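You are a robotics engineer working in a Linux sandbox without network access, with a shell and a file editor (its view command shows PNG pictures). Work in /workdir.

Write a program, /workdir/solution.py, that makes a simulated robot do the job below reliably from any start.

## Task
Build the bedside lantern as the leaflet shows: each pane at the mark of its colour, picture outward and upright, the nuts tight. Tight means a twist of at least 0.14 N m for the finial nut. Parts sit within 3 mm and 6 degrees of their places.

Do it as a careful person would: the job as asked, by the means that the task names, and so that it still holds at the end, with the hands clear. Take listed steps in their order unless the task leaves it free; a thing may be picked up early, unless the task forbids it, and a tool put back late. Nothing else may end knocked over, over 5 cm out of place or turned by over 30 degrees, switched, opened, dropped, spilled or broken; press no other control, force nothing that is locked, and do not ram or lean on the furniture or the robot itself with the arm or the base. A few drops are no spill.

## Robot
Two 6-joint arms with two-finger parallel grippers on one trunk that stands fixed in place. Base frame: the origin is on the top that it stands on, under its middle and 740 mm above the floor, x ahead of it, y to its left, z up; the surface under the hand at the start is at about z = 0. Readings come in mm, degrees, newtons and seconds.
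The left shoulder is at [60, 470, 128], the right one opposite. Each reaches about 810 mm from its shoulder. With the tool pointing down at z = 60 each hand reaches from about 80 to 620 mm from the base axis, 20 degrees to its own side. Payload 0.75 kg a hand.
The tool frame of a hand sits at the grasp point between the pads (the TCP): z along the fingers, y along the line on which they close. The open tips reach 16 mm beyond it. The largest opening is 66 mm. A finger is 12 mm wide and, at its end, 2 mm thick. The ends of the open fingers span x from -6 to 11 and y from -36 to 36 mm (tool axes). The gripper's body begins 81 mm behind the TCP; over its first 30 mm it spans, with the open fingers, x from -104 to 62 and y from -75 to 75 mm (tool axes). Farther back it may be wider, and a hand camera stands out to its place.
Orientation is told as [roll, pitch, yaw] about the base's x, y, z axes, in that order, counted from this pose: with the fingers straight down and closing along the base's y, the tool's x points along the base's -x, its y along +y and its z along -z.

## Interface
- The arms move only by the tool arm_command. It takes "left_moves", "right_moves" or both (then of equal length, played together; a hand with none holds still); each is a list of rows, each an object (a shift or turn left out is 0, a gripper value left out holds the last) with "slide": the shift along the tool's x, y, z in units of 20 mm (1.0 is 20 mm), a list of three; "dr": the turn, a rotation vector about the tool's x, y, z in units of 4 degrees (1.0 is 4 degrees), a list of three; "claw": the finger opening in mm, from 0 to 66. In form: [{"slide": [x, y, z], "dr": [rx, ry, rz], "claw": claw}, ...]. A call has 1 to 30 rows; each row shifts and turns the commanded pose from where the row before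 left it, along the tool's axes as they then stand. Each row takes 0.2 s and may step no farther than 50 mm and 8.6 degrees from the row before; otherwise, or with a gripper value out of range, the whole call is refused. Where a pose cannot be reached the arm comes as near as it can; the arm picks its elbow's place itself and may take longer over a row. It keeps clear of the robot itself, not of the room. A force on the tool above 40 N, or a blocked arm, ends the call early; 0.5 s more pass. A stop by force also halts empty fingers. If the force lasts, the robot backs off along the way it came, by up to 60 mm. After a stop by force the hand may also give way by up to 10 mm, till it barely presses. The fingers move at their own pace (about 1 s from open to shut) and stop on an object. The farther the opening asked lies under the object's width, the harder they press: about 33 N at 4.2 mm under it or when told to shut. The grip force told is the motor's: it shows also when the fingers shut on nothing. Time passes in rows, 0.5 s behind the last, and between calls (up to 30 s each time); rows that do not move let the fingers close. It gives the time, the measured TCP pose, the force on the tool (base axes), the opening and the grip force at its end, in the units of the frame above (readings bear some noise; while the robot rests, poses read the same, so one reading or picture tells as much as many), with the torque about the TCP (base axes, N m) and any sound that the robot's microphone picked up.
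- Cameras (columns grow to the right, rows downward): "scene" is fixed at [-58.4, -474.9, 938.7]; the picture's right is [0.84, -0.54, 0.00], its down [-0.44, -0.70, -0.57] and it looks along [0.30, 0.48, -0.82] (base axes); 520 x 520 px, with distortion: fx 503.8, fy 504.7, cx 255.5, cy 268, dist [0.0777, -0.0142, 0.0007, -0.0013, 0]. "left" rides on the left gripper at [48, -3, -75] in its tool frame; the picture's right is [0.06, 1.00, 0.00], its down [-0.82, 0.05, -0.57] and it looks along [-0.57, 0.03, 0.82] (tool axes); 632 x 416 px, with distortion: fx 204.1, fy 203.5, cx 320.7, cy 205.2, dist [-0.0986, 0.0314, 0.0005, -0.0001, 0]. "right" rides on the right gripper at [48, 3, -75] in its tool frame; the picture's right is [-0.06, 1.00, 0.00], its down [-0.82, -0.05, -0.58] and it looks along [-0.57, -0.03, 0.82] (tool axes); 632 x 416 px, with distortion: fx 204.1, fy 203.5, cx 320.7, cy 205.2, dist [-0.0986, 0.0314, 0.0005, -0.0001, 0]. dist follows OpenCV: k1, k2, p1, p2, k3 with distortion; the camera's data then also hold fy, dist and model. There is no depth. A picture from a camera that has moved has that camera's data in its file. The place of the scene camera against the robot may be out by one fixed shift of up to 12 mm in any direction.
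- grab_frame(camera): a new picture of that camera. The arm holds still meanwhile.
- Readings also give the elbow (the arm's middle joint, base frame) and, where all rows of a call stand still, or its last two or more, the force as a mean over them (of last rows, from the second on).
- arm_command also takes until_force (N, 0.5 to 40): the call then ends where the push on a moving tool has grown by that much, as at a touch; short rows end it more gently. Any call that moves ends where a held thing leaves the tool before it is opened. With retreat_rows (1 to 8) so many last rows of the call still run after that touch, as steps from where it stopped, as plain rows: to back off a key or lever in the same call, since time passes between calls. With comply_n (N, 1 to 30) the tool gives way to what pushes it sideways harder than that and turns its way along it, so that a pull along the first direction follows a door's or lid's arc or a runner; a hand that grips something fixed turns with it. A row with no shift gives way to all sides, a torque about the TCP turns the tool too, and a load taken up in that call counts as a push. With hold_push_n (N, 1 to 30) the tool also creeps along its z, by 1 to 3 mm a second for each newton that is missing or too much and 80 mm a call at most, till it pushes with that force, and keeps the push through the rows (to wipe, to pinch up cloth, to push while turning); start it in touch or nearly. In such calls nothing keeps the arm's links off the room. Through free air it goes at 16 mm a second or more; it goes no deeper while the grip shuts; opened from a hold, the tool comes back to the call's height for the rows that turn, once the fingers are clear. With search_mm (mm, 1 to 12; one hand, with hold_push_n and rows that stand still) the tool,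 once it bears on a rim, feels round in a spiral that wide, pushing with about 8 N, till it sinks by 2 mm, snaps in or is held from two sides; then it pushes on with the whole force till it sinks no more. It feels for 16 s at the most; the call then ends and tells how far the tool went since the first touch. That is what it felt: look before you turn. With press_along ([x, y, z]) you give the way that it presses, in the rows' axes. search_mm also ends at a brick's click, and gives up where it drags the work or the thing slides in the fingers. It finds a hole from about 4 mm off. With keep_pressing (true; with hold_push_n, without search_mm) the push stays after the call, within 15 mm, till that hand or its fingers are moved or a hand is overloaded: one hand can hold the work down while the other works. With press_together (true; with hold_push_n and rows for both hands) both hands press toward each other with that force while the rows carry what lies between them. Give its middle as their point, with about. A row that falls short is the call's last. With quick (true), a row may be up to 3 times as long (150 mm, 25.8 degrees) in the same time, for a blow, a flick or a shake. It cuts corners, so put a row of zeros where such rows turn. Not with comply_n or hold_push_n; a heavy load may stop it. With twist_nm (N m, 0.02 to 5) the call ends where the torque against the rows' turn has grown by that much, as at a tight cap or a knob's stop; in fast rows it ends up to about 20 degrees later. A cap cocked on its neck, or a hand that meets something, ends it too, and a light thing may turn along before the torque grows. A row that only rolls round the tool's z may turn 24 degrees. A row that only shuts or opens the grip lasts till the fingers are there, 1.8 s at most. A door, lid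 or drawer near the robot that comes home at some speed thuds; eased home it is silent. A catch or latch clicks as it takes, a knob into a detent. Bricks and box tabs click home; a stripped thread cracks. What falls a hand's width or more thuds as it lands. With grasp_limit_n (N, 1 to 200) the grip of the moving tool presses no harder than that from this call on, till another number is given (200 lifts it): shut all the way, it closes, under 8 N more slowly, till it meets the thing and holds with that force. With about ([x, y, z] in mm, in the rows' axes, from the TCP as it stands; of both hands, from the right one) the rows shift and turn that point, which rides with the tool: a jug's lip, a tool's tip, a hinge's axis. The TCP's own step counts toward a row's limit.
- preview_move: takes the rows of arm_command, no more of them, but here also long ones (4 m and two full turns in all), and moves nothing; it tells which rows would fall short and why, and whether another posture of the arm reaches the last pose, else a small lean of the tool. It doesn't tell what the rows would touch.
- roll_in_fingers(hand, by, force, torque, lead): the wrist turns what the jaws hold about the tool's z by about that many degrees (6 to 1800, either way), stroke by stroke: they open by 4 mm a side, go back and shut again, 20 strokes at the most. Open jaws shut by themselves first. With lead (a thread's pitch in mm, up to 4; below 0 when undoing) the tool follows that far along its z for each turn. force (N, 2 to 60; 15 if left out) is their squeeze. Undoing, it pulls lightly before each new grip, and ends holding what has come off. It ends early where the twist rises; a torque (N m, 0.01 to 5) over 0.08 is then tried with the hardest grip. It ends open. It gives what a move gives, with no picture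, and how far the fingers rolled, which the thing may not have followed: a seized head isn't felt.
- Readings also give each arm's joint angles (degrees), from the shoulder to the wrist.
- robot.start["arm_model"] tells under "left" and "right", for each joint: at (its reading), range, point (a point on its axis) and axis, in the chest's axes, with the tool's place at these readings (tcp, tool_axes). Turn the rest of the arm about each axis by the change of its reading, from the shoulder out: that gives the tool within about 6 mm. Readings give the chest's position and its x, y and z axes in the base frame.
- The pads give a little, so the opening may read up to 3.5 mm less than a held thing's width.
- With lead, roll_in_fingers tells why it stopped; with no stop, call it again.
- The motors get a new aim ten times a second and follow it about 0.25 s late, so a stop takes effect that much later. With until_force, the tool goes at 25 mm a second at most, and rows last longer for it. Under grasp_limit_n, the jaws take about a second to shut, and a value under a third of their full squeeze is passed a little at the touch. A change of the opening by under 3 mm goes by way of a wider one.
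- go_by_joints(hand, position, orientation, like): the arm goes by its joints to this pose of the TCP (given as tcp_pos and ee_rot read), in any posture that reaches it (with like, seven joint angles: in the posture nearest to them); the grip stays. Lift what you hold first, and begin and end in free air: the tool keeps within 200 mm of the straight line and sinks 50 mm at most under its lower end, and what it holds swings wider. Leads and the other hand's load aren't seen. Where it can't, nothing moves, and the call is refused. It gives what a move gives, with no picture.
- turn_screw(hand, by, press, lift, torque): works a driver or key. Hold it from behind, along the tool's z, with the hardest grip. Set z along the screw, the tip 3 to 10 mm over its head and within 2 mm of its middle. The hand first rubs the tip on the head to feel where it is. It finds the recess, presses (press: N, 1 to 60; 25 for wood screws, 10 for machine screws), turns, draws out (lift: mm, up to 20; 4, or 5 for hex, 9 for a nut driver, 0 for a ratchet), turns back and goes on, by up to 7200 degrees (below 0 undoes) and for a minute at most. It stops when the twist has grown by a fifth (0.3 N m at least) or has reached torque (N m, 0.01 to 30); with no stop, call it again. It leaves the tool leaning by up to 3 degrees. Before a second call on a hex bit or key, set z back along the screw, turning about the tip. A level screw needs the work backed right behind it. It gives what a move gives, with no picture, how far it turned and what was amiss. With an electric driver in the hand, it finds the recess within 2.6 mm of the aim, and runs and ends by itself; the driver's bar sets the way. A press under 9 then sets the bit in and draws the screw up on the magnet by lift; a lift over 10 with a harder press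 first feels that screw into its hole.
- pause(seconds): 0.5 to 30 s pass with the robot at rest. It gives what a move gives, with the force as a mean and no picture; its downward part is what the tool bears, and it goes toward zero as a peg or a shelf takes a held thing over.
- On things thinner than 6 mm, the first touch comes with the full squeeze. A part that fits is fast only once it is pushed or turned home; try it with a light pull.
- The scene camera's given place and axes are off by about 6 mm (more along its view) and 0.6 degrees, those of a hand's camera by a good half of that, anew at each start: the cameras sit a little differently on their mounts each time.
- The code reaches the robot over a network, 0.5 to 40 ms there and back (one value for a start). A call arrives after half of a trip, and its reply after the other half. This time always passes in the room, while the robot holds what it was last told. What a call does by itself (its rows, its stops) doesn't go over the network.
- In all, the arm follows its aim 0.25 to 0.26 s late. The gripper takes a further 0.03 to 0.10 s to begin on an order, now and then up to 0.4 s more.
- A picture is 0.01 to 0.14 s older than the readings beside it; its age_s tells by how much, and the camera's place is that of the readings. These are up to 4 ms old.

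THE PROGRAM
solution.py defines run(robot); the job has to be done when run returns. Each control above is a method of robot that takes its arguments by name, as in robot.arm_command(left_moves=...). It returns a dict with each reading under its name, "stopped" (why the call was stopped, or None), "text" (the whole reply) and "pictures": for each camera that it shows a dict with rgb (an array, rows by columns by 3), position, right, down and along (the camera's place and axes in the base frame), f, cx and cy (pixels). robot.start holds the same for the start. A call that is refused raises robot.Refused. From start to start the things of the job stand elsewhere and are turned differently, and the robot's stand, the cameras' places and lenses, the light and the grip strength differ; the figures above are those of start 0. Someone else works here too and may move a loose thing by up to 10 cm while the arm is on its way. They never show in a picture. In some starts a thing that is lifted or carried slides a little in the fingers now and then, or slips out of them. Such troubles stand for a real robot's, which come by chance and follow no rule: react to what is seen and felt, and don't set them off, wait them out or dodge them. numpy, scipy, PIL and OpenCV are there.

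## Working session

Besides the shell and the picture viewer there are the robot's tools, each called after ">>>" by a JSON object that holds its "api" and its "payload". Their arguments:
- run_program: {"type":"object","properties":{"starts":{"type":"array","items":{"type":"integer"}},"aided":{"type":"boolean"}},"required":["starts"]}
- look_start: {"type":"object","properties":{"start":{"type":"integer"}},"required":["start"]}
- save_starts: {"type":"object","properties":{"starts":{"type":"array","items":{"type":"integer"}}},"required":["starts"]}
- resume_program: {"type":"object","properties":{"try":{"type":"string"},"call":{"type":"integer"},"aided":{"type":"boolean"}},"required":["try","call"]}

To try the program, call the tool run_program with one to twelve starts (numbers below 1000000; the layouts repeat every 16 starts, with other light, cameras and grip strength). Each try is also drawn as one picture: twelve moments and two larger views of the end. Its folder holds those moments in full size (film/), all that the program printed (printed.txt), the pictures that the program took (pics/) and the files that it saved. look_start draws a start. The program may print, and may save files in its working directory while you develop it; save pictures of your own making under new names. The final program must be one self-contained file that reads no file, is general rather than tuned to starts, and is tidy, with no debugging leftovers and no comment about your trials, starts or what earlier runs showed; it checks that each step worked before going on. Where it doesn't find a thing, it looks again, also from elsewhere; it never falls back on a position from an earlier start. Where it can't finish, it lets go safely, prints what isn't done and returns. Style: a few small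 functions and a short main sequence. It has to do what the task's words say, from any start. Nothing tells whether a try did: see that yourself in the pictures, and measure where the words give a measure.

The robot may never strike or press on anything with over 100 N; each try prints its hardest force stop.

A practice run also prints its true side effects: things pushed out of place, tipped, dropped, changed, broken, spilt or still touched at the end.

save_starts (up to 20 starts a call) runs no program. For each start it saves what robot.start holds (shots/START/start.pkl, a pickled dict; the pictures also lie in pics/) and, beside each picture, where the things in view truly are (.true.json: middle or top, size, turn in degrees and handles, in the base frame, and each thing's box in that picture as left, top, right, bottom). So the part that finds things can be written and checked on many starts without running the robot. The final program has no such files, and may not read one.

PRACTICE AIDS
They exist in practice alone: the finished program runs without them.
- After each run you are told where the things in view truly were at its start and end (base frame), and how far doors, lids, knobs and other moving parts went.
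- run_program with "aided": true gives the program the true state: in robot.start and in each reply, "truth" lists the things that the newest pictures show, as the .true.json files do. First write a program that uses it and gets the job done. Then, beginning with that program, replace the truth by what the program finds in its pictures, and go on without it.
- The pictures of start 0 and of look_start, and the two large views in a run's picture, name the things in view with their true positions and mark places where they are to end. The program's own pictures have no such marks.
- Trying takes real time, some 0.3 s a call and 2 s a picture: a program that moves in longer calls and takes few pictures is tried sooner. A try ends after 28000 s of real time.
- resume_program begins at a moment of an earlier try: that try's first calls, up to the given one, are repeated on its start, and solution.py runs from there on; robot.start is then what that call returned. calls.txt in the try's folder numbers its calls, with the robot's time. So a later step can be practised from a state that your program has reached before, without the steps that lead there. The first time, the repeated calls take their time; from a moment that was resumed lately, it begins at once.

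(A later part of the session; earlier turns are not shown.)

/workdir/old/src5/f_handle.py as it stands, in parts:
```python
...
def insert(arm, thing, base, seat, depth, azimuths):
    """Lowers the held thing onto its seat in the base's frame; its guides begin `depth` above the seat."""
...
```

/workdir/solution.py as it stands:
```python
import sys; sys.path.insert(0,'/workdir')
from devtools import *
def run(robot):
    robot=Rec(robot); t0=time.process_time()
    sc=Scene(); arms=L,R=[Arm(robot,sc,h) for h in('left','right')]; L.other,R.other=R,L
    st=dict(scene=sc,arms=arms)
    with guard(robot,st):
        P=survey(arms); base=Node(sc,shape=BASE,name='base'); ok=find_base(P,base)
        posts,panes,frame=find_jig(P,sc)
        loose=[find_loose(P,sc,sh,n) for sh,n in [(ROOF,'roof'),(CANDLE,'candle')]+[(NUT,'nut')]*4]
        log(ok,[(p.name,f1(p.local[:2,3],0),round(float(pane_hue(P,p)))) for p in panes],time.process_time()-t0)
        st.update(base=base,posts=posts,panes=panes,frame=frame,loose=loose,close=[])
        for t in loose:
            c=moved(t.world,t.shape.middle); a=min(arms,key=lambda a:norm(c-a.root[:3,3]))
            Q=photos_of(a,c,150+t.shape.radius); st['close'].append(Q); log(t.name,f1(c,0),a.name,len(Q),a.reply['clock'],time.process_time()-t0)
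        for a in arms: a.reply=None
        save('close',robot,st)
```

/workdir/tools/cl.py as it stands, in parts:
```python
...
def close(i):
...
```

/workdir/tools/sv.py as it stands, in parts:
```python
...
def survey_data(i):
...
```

View /tmp/s.png

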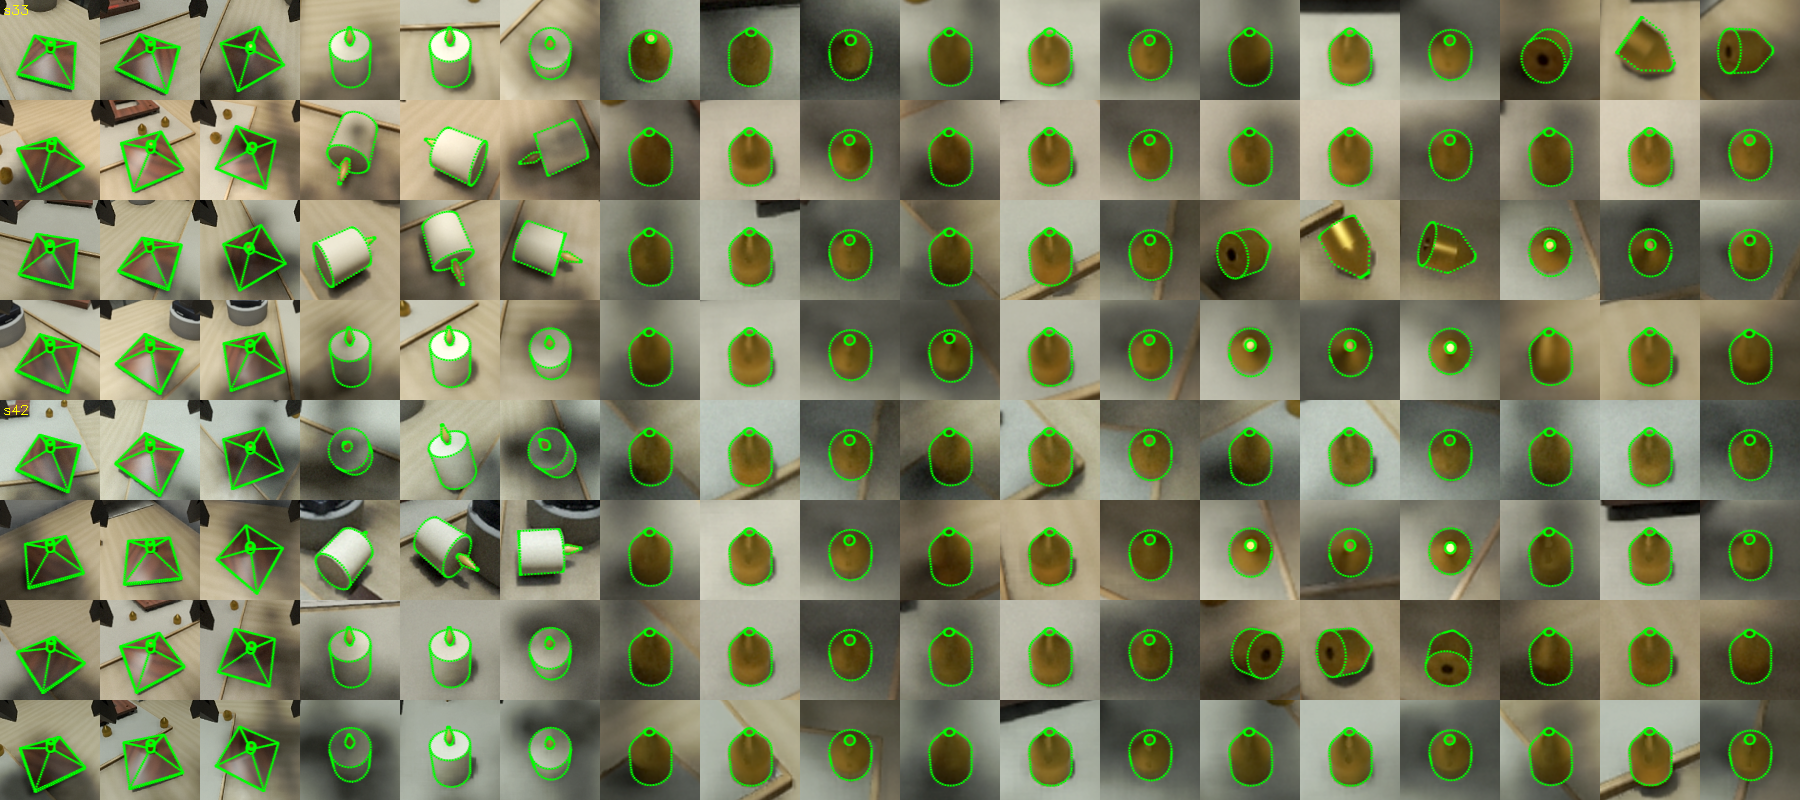

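```bash
cd /workdir
grep -h "PICK\|RELEASE" runs/02[2-5]_start2/log.txt | head -24; cat runs/033_start2/solution.py | tail -22; grep -v look runs/033_start2/log.txt | tail -40 | cut -c1-200
export OMP_NUM_THREADS=1; python - <<'E'
import sys; sys.path.insert(0,'/workdir/tools')
from sv import *
sc,arms,P,T=survey_data(19)
ims=[cv2.resize((255*(P[k].rgb/255.)**.7).astype(np.uint8)[::-1,::-1,::-1],None,fx=1.5,fy=1.5,interpolation=cv2.INTER_CUBIC) for k in (21,19,8,6)]
cv2.imwrite('/tmp/s.png',np.vstack([np.hstack(ims[:2]),np.hstack(ims[2:])]))
E
```

```text
262 PICK l t 261.0 gap 3.1 [321.1 355.9 142.5] [33.1 -0.1 90.5 -116.2 -116.1 20.7]
287 RELEASE l t 286.9 gap 14.8 [319.9 15.0 184.8] [0.0 55.0 22.0 -0.0 0.0 90.0]
262 PICK l t 261.3 gap 2.0 [321.3 354.8 142.6] [32.9 -0.4 91.0 -116.0 -115.6 20.8]
262 PICK l t 261.3 gap 2.0 [321.2 354.7 141.4] [32.2 -0.4 89.1 -116.0 -115.9 20.7]
287 RELEASE l t 287.0 gap 14.8 [317.8 14.3 171.8] [0.0 55.0 22.0 -0.0 0.0 90.0]
333 RELEASE r t 334.2 gap 14.8 [260.3 -42.9 171.9] [55.0 0.0 22.0 0.0 0.0 0.0]
346 PICK l t 350.3 gap 2.0 [444.3 219.7 139.0] [32.2 -0.4 94.7 -116.4 -116.2 20.0]
372 RELEASE l t 382.5 gap 14.8 [317.5 14.3 175.0] [0.0 55.0 22.0 -0.0 0.0 90.0]
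384 PICK l t 396.3 gap 2.0 [441.5 359.0 135.6] [1.3 -0.7 95.8 -127.2 -127.2 -0.7]
409 RELEASE l t 420.5 gap 14.8 [264.4 67.8 176.3] [-55.0 -0.0 22.0 -0.0 0.0 180.0]
426 PICK r t 439.8 gap 40.3 [462.4 -155.2 57.4] [3.3 54.5 11.7 -127.0 127.2 -0.6]
448 RELEASE r t 460.4 gap 53.2 [266.2 -42.6 192.9] [0.0 0.0 138.0 -0.0 -0.0 0.0]
from devtools import *
def roll(arm,to,step=22.5,**k):
    q=arm.aim; by=to-q[5]; n=math.ceil(abs(by)/step); d=np.eye(6)[5]*by
    return arm.play([q+d*(i+1)/n for i in range(n)],**k)
def run(robot):
  robot=Rec(robot); robot.n[0]=555; st=load('/workdir/runs/032_start2/on.pkl',robot); L,R=st['arms']; W=st['W']; sc=st['scene']; base=W['base'][0]; hook(robot)
  with guard(robot,st):
    roll(R,-100)
    roll(R,160,twist_nm=.15)
    print(R.reply['text'])
    R.grip(0,3)
    for i in range(3): roll(R,R.aim[5]+3)
    R.grip(36,3)
    roll(R,-160)
    r=R.command@pose(turn=180*Y)
    R.note(robot.go_by_joints(hand='right',position=list(r[:3,3]),orientation=list(Rotation.from_matrix(r[:3,:3]).as_euler('xyz',degrees=True)),like=R.reply['right_joint angles']))
    print(R.reply['text'])
    R.grip(36,2)
    R.grip(0,3)
    for to in range(-150,100,10): roll(R,to)
    R.grip(36,3)
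    R.slide(shifted(R.tool.world,50*Z))grep: runs/033_start2/log.txt: No such file or directory
```

View /tmp/s.png

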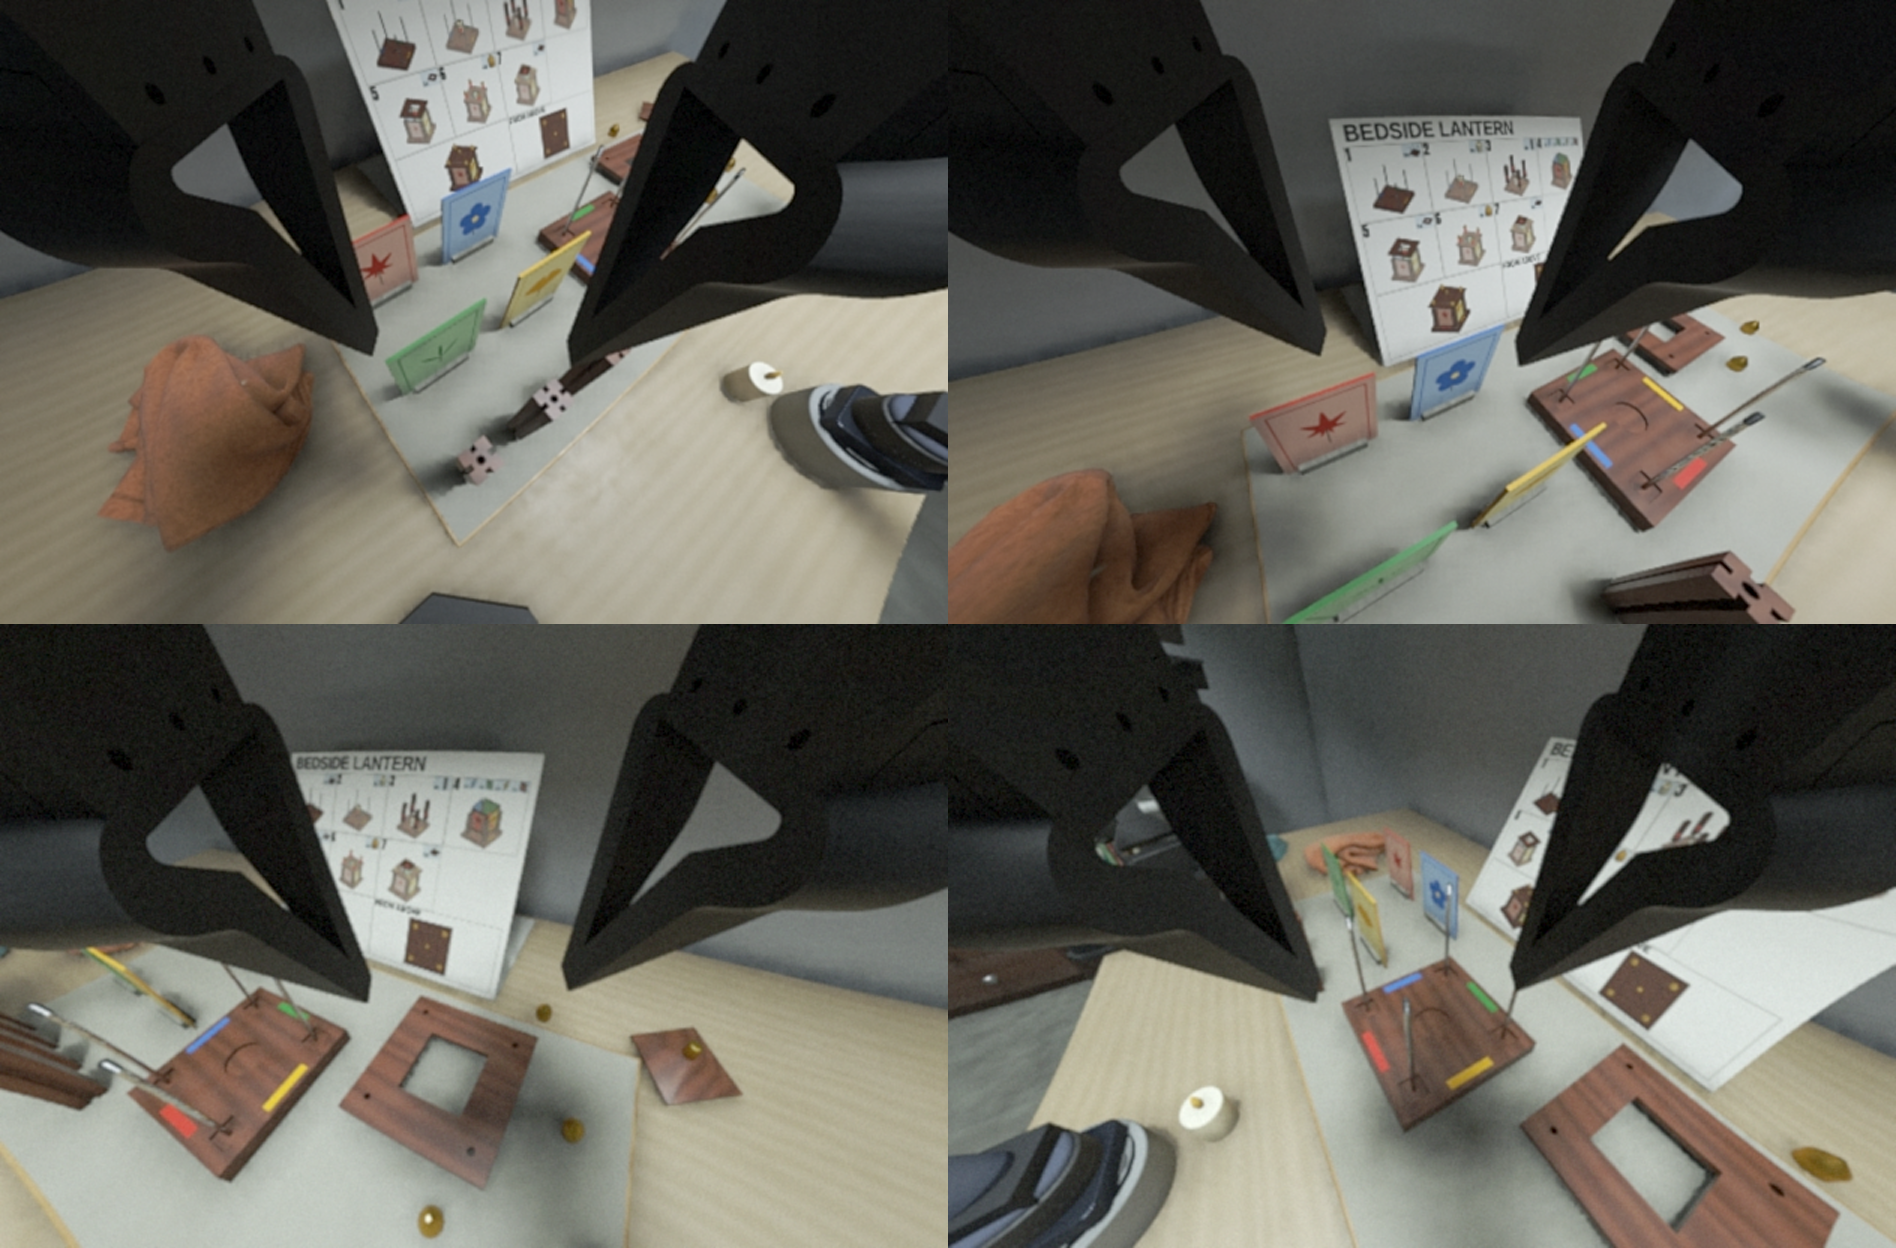

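```bash
cd /workdir && cut -d' ' -f1-4,5-200 runs/033_start2/joints.txt | sed -E 's/lead0 \[[^]]*\] //; s/ d \[[^]]*\]//; s/lead \[([^ ]+ ){5}([^]]+)\]/l6 \2/; s/q \[([^ ]+ ){5}([^]]+)\]/q6 \2/' | cut -c1-150 | head -40; echo; sed -E 's/lead0 \[[^]]*\] //; s/ d \[[^]]*\]//; s/lead \[([^ ]+ ){5}([^]]+)\]/l6 \2/; s/q \[([^ ]+ ){5}([^]]+)\]/q6 \2/' runs/032_start2/joints.txt | cut -c1-110 | tail -45; grep -v look runs/032_start2/log.txt | cut -c1-170 | tail -42
```

```text
556 r 11 582.4 l6 -0.58 q6 -99 F [-1 1 -2] M [-0.25 0.07 -0.04] gap 17.6 29.0
557 r 12 585.3 l6 0.00 q6 123 F [-0 3 2] M [-0.16 -0.09 -0.26] gap 17.9 28.8 stopped in row 12 (right hand): the torque grew by the amount asked; the 
558 r 3 586.4 l6 0.41 q6 123 F [1 2 3] M [-0.14 -0.09 -0.22] gap 17.9 29.0
559 r 1 587.1 l6 2.94 q6 124 F [1 -0 -1] M [0.23 -0.07 0.06] gap 17.9 29.2
560 r 1 587.8 l6 3.49 q6 126 F [-1 -4 -0] M [0.31 -0.11 0.15] gap 17.6 28.9
561 r 1 588.7 l6 3.86 q6 129 F [0 -0 0] M [0.09 -0.03 0.29] gap 17.6 28.6
562 r 3 590.0 l6 1.86 q6 131 F [1 1 0] M [-0.13 0.02 0.00] gap 35.8 0.0
563 r 13 593.2 l6 1.65 q6 -162 F [-1 -1 -1] M [0.07 -0.06 -0.02] gap 35.8 0.0
565 r 2 594.8 l6 0.38 q6 -160 F [-0 -1 6] M [-0.01 -0.15 0.10] gap 35.6 0.0
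566 r 3 596.3 l6 -0.35 q6 -160 F [-1 -2 5] M [-0.07 -0.11 -0.03] gap 19.0 28.7
567 r 1 597.1 l6 0.53 q6 -151 F [-2 -4 5] M [0.04 -0.24 0.02] gap 18.5 28.8
568 r 1 597.8 l6 1.57 q6 -142 F [-0 -1 8] M [-0.33 0.01 0.26] gap 17.9 28.7
569 r 1 598.5 l6 2.16 q6 -132 F [-1 -4 7] M [0.01 -0.17 0.31] gap 18.5 29.1
570 r 1 599.2 l6 1.71 q6 -122 F [0 -1 4] M [-0.25 -0.07 0.27] gap 18.8 29.1
571 r 1 600.1 l6 1.68 q6 -112 F [1 -1 4] M [0.10 -0.21 0.27] gap 17.9 29.3
572 r 1 600.9 l6 2.22 q6 -102 F [2 -1 8] M [0.07 -0.26 0.31] gap 17.4 28.8
573 r 1 601.6 l6 2.50 q6 -92 F [2 -2 11] M [0.09 -0.09 0.38] gap 16.8 29.1
574 r 1 602.4 l6 1.40 q6 -81 F [0 -4 11] M [0.08 -0.03 0.13] gap 15.7 29.2
575 r 1 603.1 l6 0.63 q6 -71 F [2 -2 6] M [-0.22 0.08 0.05] gap 0.0 22.9
576 r 1 603.8 l6 0.00 q6 -70 F [-0 -2 0] M [0.10 -0.11 -0.01] gap 0.0 22.6 stopped in row 1 (right hand): the held thing left the tool; the commanded 
577 r 1 604.5 l6 0.53 q6 -51 F [-2 -4 -1] M [0.13 -0.11 -0.01] gap 0.0 23.1
578 r 1 605.2 l6 0.81 q6 -41 F [-1 -3 1] M [0.15 -0.09 0.02] gap 0.0 22.1
579 r 1 606.1 l6 0.88 q6 -31 F [1 -0 1] M [0.11 -0.03 0.03] gap 0.0 22.6
580 r 1 606.8 l6 0.34 q6 -20 F [1 2 1] M [-0.21 0.11 0.01] gap 0.0 22.8
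581 r 1 607.5 l6 0.50 q6 -10 F [-1 -4 -0] M [0.15 -0.14 0.01] gap 0.0 23.1
582 r 1 608.3 l6 0.68 q6 -1 F [-1 -2 -1] M [0.10 -0.11 0.00] gap 0.0 22.8
583 r 1 609.0 l6 0.46 q6 10 F [0 0 0] M [-0.07 -0.01 0.00] gap 0.0 22.9
584 r 1 609.7 l6 0.77 q6 19 F [0 0 0] M [0.01 -0.02 0.01] gap 0.0 22.2
585 r 1 610.4 l6 0.42 q6 30 F [2 2 1] M [-0.20 0.05 0.00] gap 0.0 22.7
586 r 1 611.1 l6 0.67 q6 39 F [-0 -2 -1] M [0.15 -0.11 -0.02] gap 0.0 22.6
587 r 1 611.8 l6 0.88 q6 49 F [-1 -4 0] M [0.17 -0.13 0.04] gap 0.0 22.7
588 r 1 612.5 l6 0.85 q6 59 F [-1 -3 4] M [-0.03 0.07 0.07] gap 0.0 23.0
589 r 1 613.3 l6 0.96 q6 69 F [-1 -2 3] M [0.00 0.01 0.10] gap 0.0 22.4
590 r 1 614.0 l6 1.19 q6 79 F [-1 -2 4] M [0.02 0.00 0.08] gap 0.0 22.5
591 r 1 614.7 l6 0.59 q6 89 F [1 2 3] M [-0.19 0.13 0.04] gap 0.0 22.7
592 r 3 616.4 l6 0.33 q6 90 F [-1 -1 -0] M [-0.01 -0.06 -0.01] gap 36.1 0.0
593 r 6 618.1 l6 0.06 q6 90 F [-2 -6 -4] M [0.17 -0.05 0.00] gap 36.1 0.0

505 r 15 528.4 l6 -0.14 q6 -160 F [-1 -2 -0] M [0.01 -0.03 0.00] gap 35.8 0.0
507 r 3 530.0 l6 0.11 q6 -160 F [-2 -4 1] M [0.13 -0.18 -0.05] gap 17.9 29.1
508 r 15 533.5 l6 0.47 q6 160 F [-2 -1 -0] M [0.20 -0.31 0.02] gap 17.9 29.1
509 r 3 534.8 l6 0.39 q6 160 F [-0 -2 -0] M [0.06 -0.07 0.03] gap 35.8 0.1
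510 r 15 538.3 l6 -0.33 q6 -160 F [0 -1 0] M [0.00 -0.03 0.00] gap 35.8 0.1
512 r 1 539.1 l6 0.18 q6 -160 F [-1 -0 -0] M [-0.11 0.00 0.00] gap 35.8 0.1
513 r 3 540.6 l6 0.23 q6 -160 F [-1 -2 0] M [-0.05 -0.15 -0.02] gap 17.9 28.9
514 r 15 544.2 l6 0.49 q6 160 F [-1 -2 0] M [0.19 -0.36 -0.01] gap 17.9 29.4
515 r 3 545.5 l6 0.23 q6 160 F [-2 -2 -2] M [0.06 -0.03 0.00] gap 35.8 0.0
516 r 15 549.0 l6 -0.37 q6 -160 F [0 1 1] M [0.03 -0.03 0.02] gap 35.8 0.0
518 r 3 550.6 l6 -0.31 q6 -160 F [-0 0 1] M [-0.09 -0.19 -0.02] gap 17.9 29.3
519 r 1 551.3 l6 0.60 q6 -141 F [-0 1 0] M [-0.14 -0.17 0.04] gap 17.9 29.1
520 r 1 552.0 l6 0.43 q6 -120 F [1 3 1] M [-0.20 -0.10 0.02] gap 17.9 29.1
521 r 1 552.8 l6 0.32 q6 -100 F [0 3 2] M [-0.27 0.00 0.05] gap 17.9 28.7
522 r 1 553.5 l6 0.34 q6 -80 F [-0 1 -1] M [-0.10 -0.09 0.04] gap 17.9 28.8
523 r 1 554.2 l6 0.29 q6 -60 F [1 2 0] M [-0.27 0.02 0.06] gap 17.6 29.1
524 r 1 555.0 l6 0.62 q6 -41 F [-1 -3 -0] M [0.23 -0.23 -0.03] gap 17.6 28.7
525 r 1 555.7 l6 0.42 q6 -20 F [-1 1 0] M [0.09 -0.31 0.00] gap 17.6 29.0
526 r 1 556.4 l6 0.32 q6 -0 F [-1 0 -0] M [0.02 -0.35 -0.01] gap 17.6 29.4
527 r 1 557.1 l6 0.45 q6 20 F [-1 0 0] M [-0.09 -0.24 0.00] gap 17.6 29.2
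528 r 1 557.8 l6 0.56 q6 39 F [-1 -3 0] M [0.10 -0.33 -0.02] gap 17.6 28.5
529 r 1 558.5 l6 0.28 q6 60 F [-1 -2 0] M [0.14 -0.18 0.00] gap 17.6 29.0
530 r 1 559.3 l6 0.35 q6 80 F [-1 -2 0] M [0.25 -0.17 -0.01] gap 17.6 29.4
531 r 1 560.0 l6 0.42 q6 100 F [-1 -1 1] M [0.23 -0.18 0.03] gap 17.6 29.0
532 r 1 560.7 l6 0.47 q6 120 F [-1 -2 0] M [0.39 -0.27 -0.03] gap 17.6 29.2
533 r 1 561.4 l6 0.21 q6 140 F [0 -0 0] M [0.20 -0.32 0.02] gap 17.6 29.2
534 r 1 562.1 l6 0.63 q6 159 F [0 1 1] M [0.01 -0.35 0.02] gap 17.9 28.8
535 r 3 563.4 l6 -0.23 q6 160 F [-0 0 -1] M [0.07 0.01 -0.02] gap 35.8 0.1
536 r 15 567.0 l6 -0.56 q6 -159 F [1 2 1] M [0.00 0.04 0.04] gap 35.8 0.0
538 r 3 568.5 l6 -0.10 q6 -160 F [-2 -2 -0] M [0.09 -0.32 -0.02] gap 17.9 29.1
539 r 1 569.2 l6 0.26 q6 -140 F [0 1 1] M [-0.33 -0.08 0.04] gap 17.9 28.6
540 r 1 570.1 l6 0.42 q6 -120 F [-2 -2 0] M [0.01 -0.21 0.04] gap 17.9 29.1
541 r 1 570.8 l6 0.25 q6 -100 F [0 0 -0] M [-0.28 0.01 0.02] gap 17.9 29.0
542 r 1 571.5 l6 0.56 q6 -81 F [-1 -2 -1] M [0.03 -0.05 0.03] gap 17.9 28.9
543 r 1 572.2 l6 0.46 q6 -60 F [-2 -4 0] M [0.18 -0.13 0.01] gap 17.9 29.2
544 r 1 573.1 l6 0.26 q6 -40 F [-0 -3 0] M [0.19 -0.18 0.03] gap 17.9 28.8
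545 r 1 573.8 l6 0.17 q6 -20 F [1 4 1] M [-0.07 -0.13 0.02] gap 17.9 28.6
546 r 1 574.6 l6 0.21 q6 -0 F [-1 -2 -0] M [0.19 -0.35 0.01] gap 17.9 28.9
547 r 1 575.3 l6 0.45 q6 20 F [-1 1 -1] M [-0.12 -0.47 0.02] gap 17.9 28.8
548 r 1 576.0 l6 0.38 q6 40 F [-1 -2 -1] M [-0.07 -0.43 0.01] gap 17.6 29.2
549 r 1 576.7 l6 0.07 q6 60 F [-1 -3 0] M [0.21 -0.14 0.00] gap 17.6 29.0
550 r 1 577.4 l6 0.50 q6 79 F [-1 -1 -1] M [0.15 -0.08 0.05] gap 17.6 28.6
551 r 1 578.1 l6 0.67 q6 99 F [0 2 -1] M [-0.04 -0.02 0.17] gap 17.6 29.0
552 r 1 578.9 l6 1.59 q6 118 F [-2 -2 -0] M [0.15 -0.16 0.27] gap 17.6 29.2
553 r 1 579.6 l6 3.03 q6 137 F [0 1 0] M [0.00 -0.09 0.45] gap 17.9 29.0
450 PLAN nut [298.2 -250.2 9.0] ('right', '[-0.0 -0.0 18.5 -90.0 155.9 0.0]', 0, '[207.5 -42.2 163.4]') 0.0 s
460 CHECK_HOLD r t 470.9 gap 18.2 [294.7 -253.4 63.3] [-1.7 0.0 22.0 88.5 -152.8 -1.5]
460 PICK r t 470.9 gap 18.2 [294.7 -253.4 63.3] [-1.7 0.0 22.0 88.5 -152.8 -1.5]
464 CHECK_HOLD r t 482.3 gap 18.2 [212.5 -37.6 211.5] [-0.2 0.3 17.3 90.1 -155.8 2.6]
465 WATCH l t 485.5 gap 65.8 [86.8 105.9 314.7] True
  nut [-1.4 -1.8 31.2 5.5 -2.1 -0.2] in tool [-0.1 0.4 17.1] tool z [52.1 -52.4 202.3] base [264.1 14.1 9.2 -0.1 0.2 -90.4]
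468   carry z 185.4 [0.9 -0.2 -0.7 0.1 -0.3 -0.1] F [4 10 2] gap 18.2 
469   carry z 177.4 [0.4 0.3 -0.2 0.2 -0.1 0.0] F [4 10 1] gap 18.2 
  nut [0.2 0.2 13.5 0.2 -0.2 -0.0] in tool [-0.1 0.3 17.1] tool z [55.3 -55.1 184.7] base [264.0 14.0 9.2 -0.1 0.2 -90.3]
472   carry z 171.4 [-0.4 -0.3 0.2 -0.1 0.1 -0.0] F [4 9 2] gap 18.2 
473   carry z 167.4 [-0.1 -0.1 0.3 -0.2 0.2 -0.0] F [4 10 3] gap 18.2 
  nut [-0.5 0.3 4.2 -0.2 0.2 0.1] in tool [-0.1 0.3 17.2] tool z [55.6 -54.6 175.4] base [264.0 14.2 9.2 -0.1 0.2 -90.4]
476   carry z 165.4 [0.6 0.3 1.9 -0.2 -0.1 0.0] F [2 7 2] gap 18.2 
   steer [0.6 0.2 -3.9]
   steer [0.7 0.3 -3.9]
   steer [0.1 -0.2 -3.3]
479   carry z 162.4 [-0.3 -0.7 3.6 -0.5 0.1 0.1] F [1 5 0] gap 18.2 
480   carry z 160.4 [-0.4 -0.0 3.0 -0.4 0.3 0.2] F [1 4 4] gap 18.2 
481   carry z 159.4 [0.3 0.4 1.8 -0.3 0.2 0.0] F [0 0 4] gap 18.5 
  nut [0.1 -0.6 -2.2 -0.2 0.2 -0.2] in tool [-0.1 0.3 17.2] tool z [54.6 -55.0 169.0] base [263.5 13.5 9.2 -0.1 0.2 -90.2]
  nut [0.1 -0.3 -3.3 0.3 -0.1 -0.0] in tool [0.6 0.5 16.6] tool z [55.3 -55.7 167.3] base [263.5 13.6 9.2 -0.1 0.2 -90.1]
   steer [0.2 -0.9 -3.3]
   steer [0.5 -1.0 -1.8]
   steer [0.5 0.5 -1.7]
  nut [0.1 -0.3 -3.8 0.2 -0.1 -0.0] in tool [-0.1 -3.0 14.7] tool z [56.8 -52.7 164.8] base [261.3 13.3 9.2 -0.1 0.2 -89.8]
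   steer [-2.9 0.9 -0.8]
   steer [-1.3 -0.4 -0.7]
   steer [1.0 -1.0 -0.7]
   steer [0.9 0.4 -0.5]
   steer [-0.1 0.9 -0.6]
  nut [0.1 -0.3 -3.5 0.2 -0.1 -0.0] in tool [1.2 -0.2 13.4] tool z [55.9 -55.4 163.9] base [261.3 13.1 9.2 -0.1 0.2 -89.7]
   steer [-0.1 -0.0 0.1]
  nut [0.1 -0.3 -3.8 0.3 -0.1 -0.0] in tool [0.5 -1.5 13.4] tool z [56.2 -53.9 163.6] base [260.5 13.1 9.2 -0.1 0.2 -89.9]
   steer [-1.5 0.3 0.4]
   steer [-0.2 -0.3 -0.2]
  nut [0.0 -0.2 -4.0 0.3 -0.1 -0.0] in tool [0.4 -0.0 13.3] tool z [55.2 -54.9 163.3] base [260.0 13.0 9.2 -0.1 0.2 -89.8]
   steer [-0.5 -0.6 0.7]
  nut [0.0 -0.2 -4.0 0.3 -0.0 -0.0] in tool [1.0 -0.2 13.1] tool z [55.8 -55.1 163.0] base [260.1 13.4 9.2 -0.1 0.2 -89.9]
   steer [-0.3 -0.1 1.0]
  nut [-0.0 -0.2 -4.1 0.3 -0.1 -0.0] in tool [0.6 0.5 12.7] tool z [55.7 -54.9 162.6] base [258.8 13.7 9.2 -0.1 0.2 -90.7]
```

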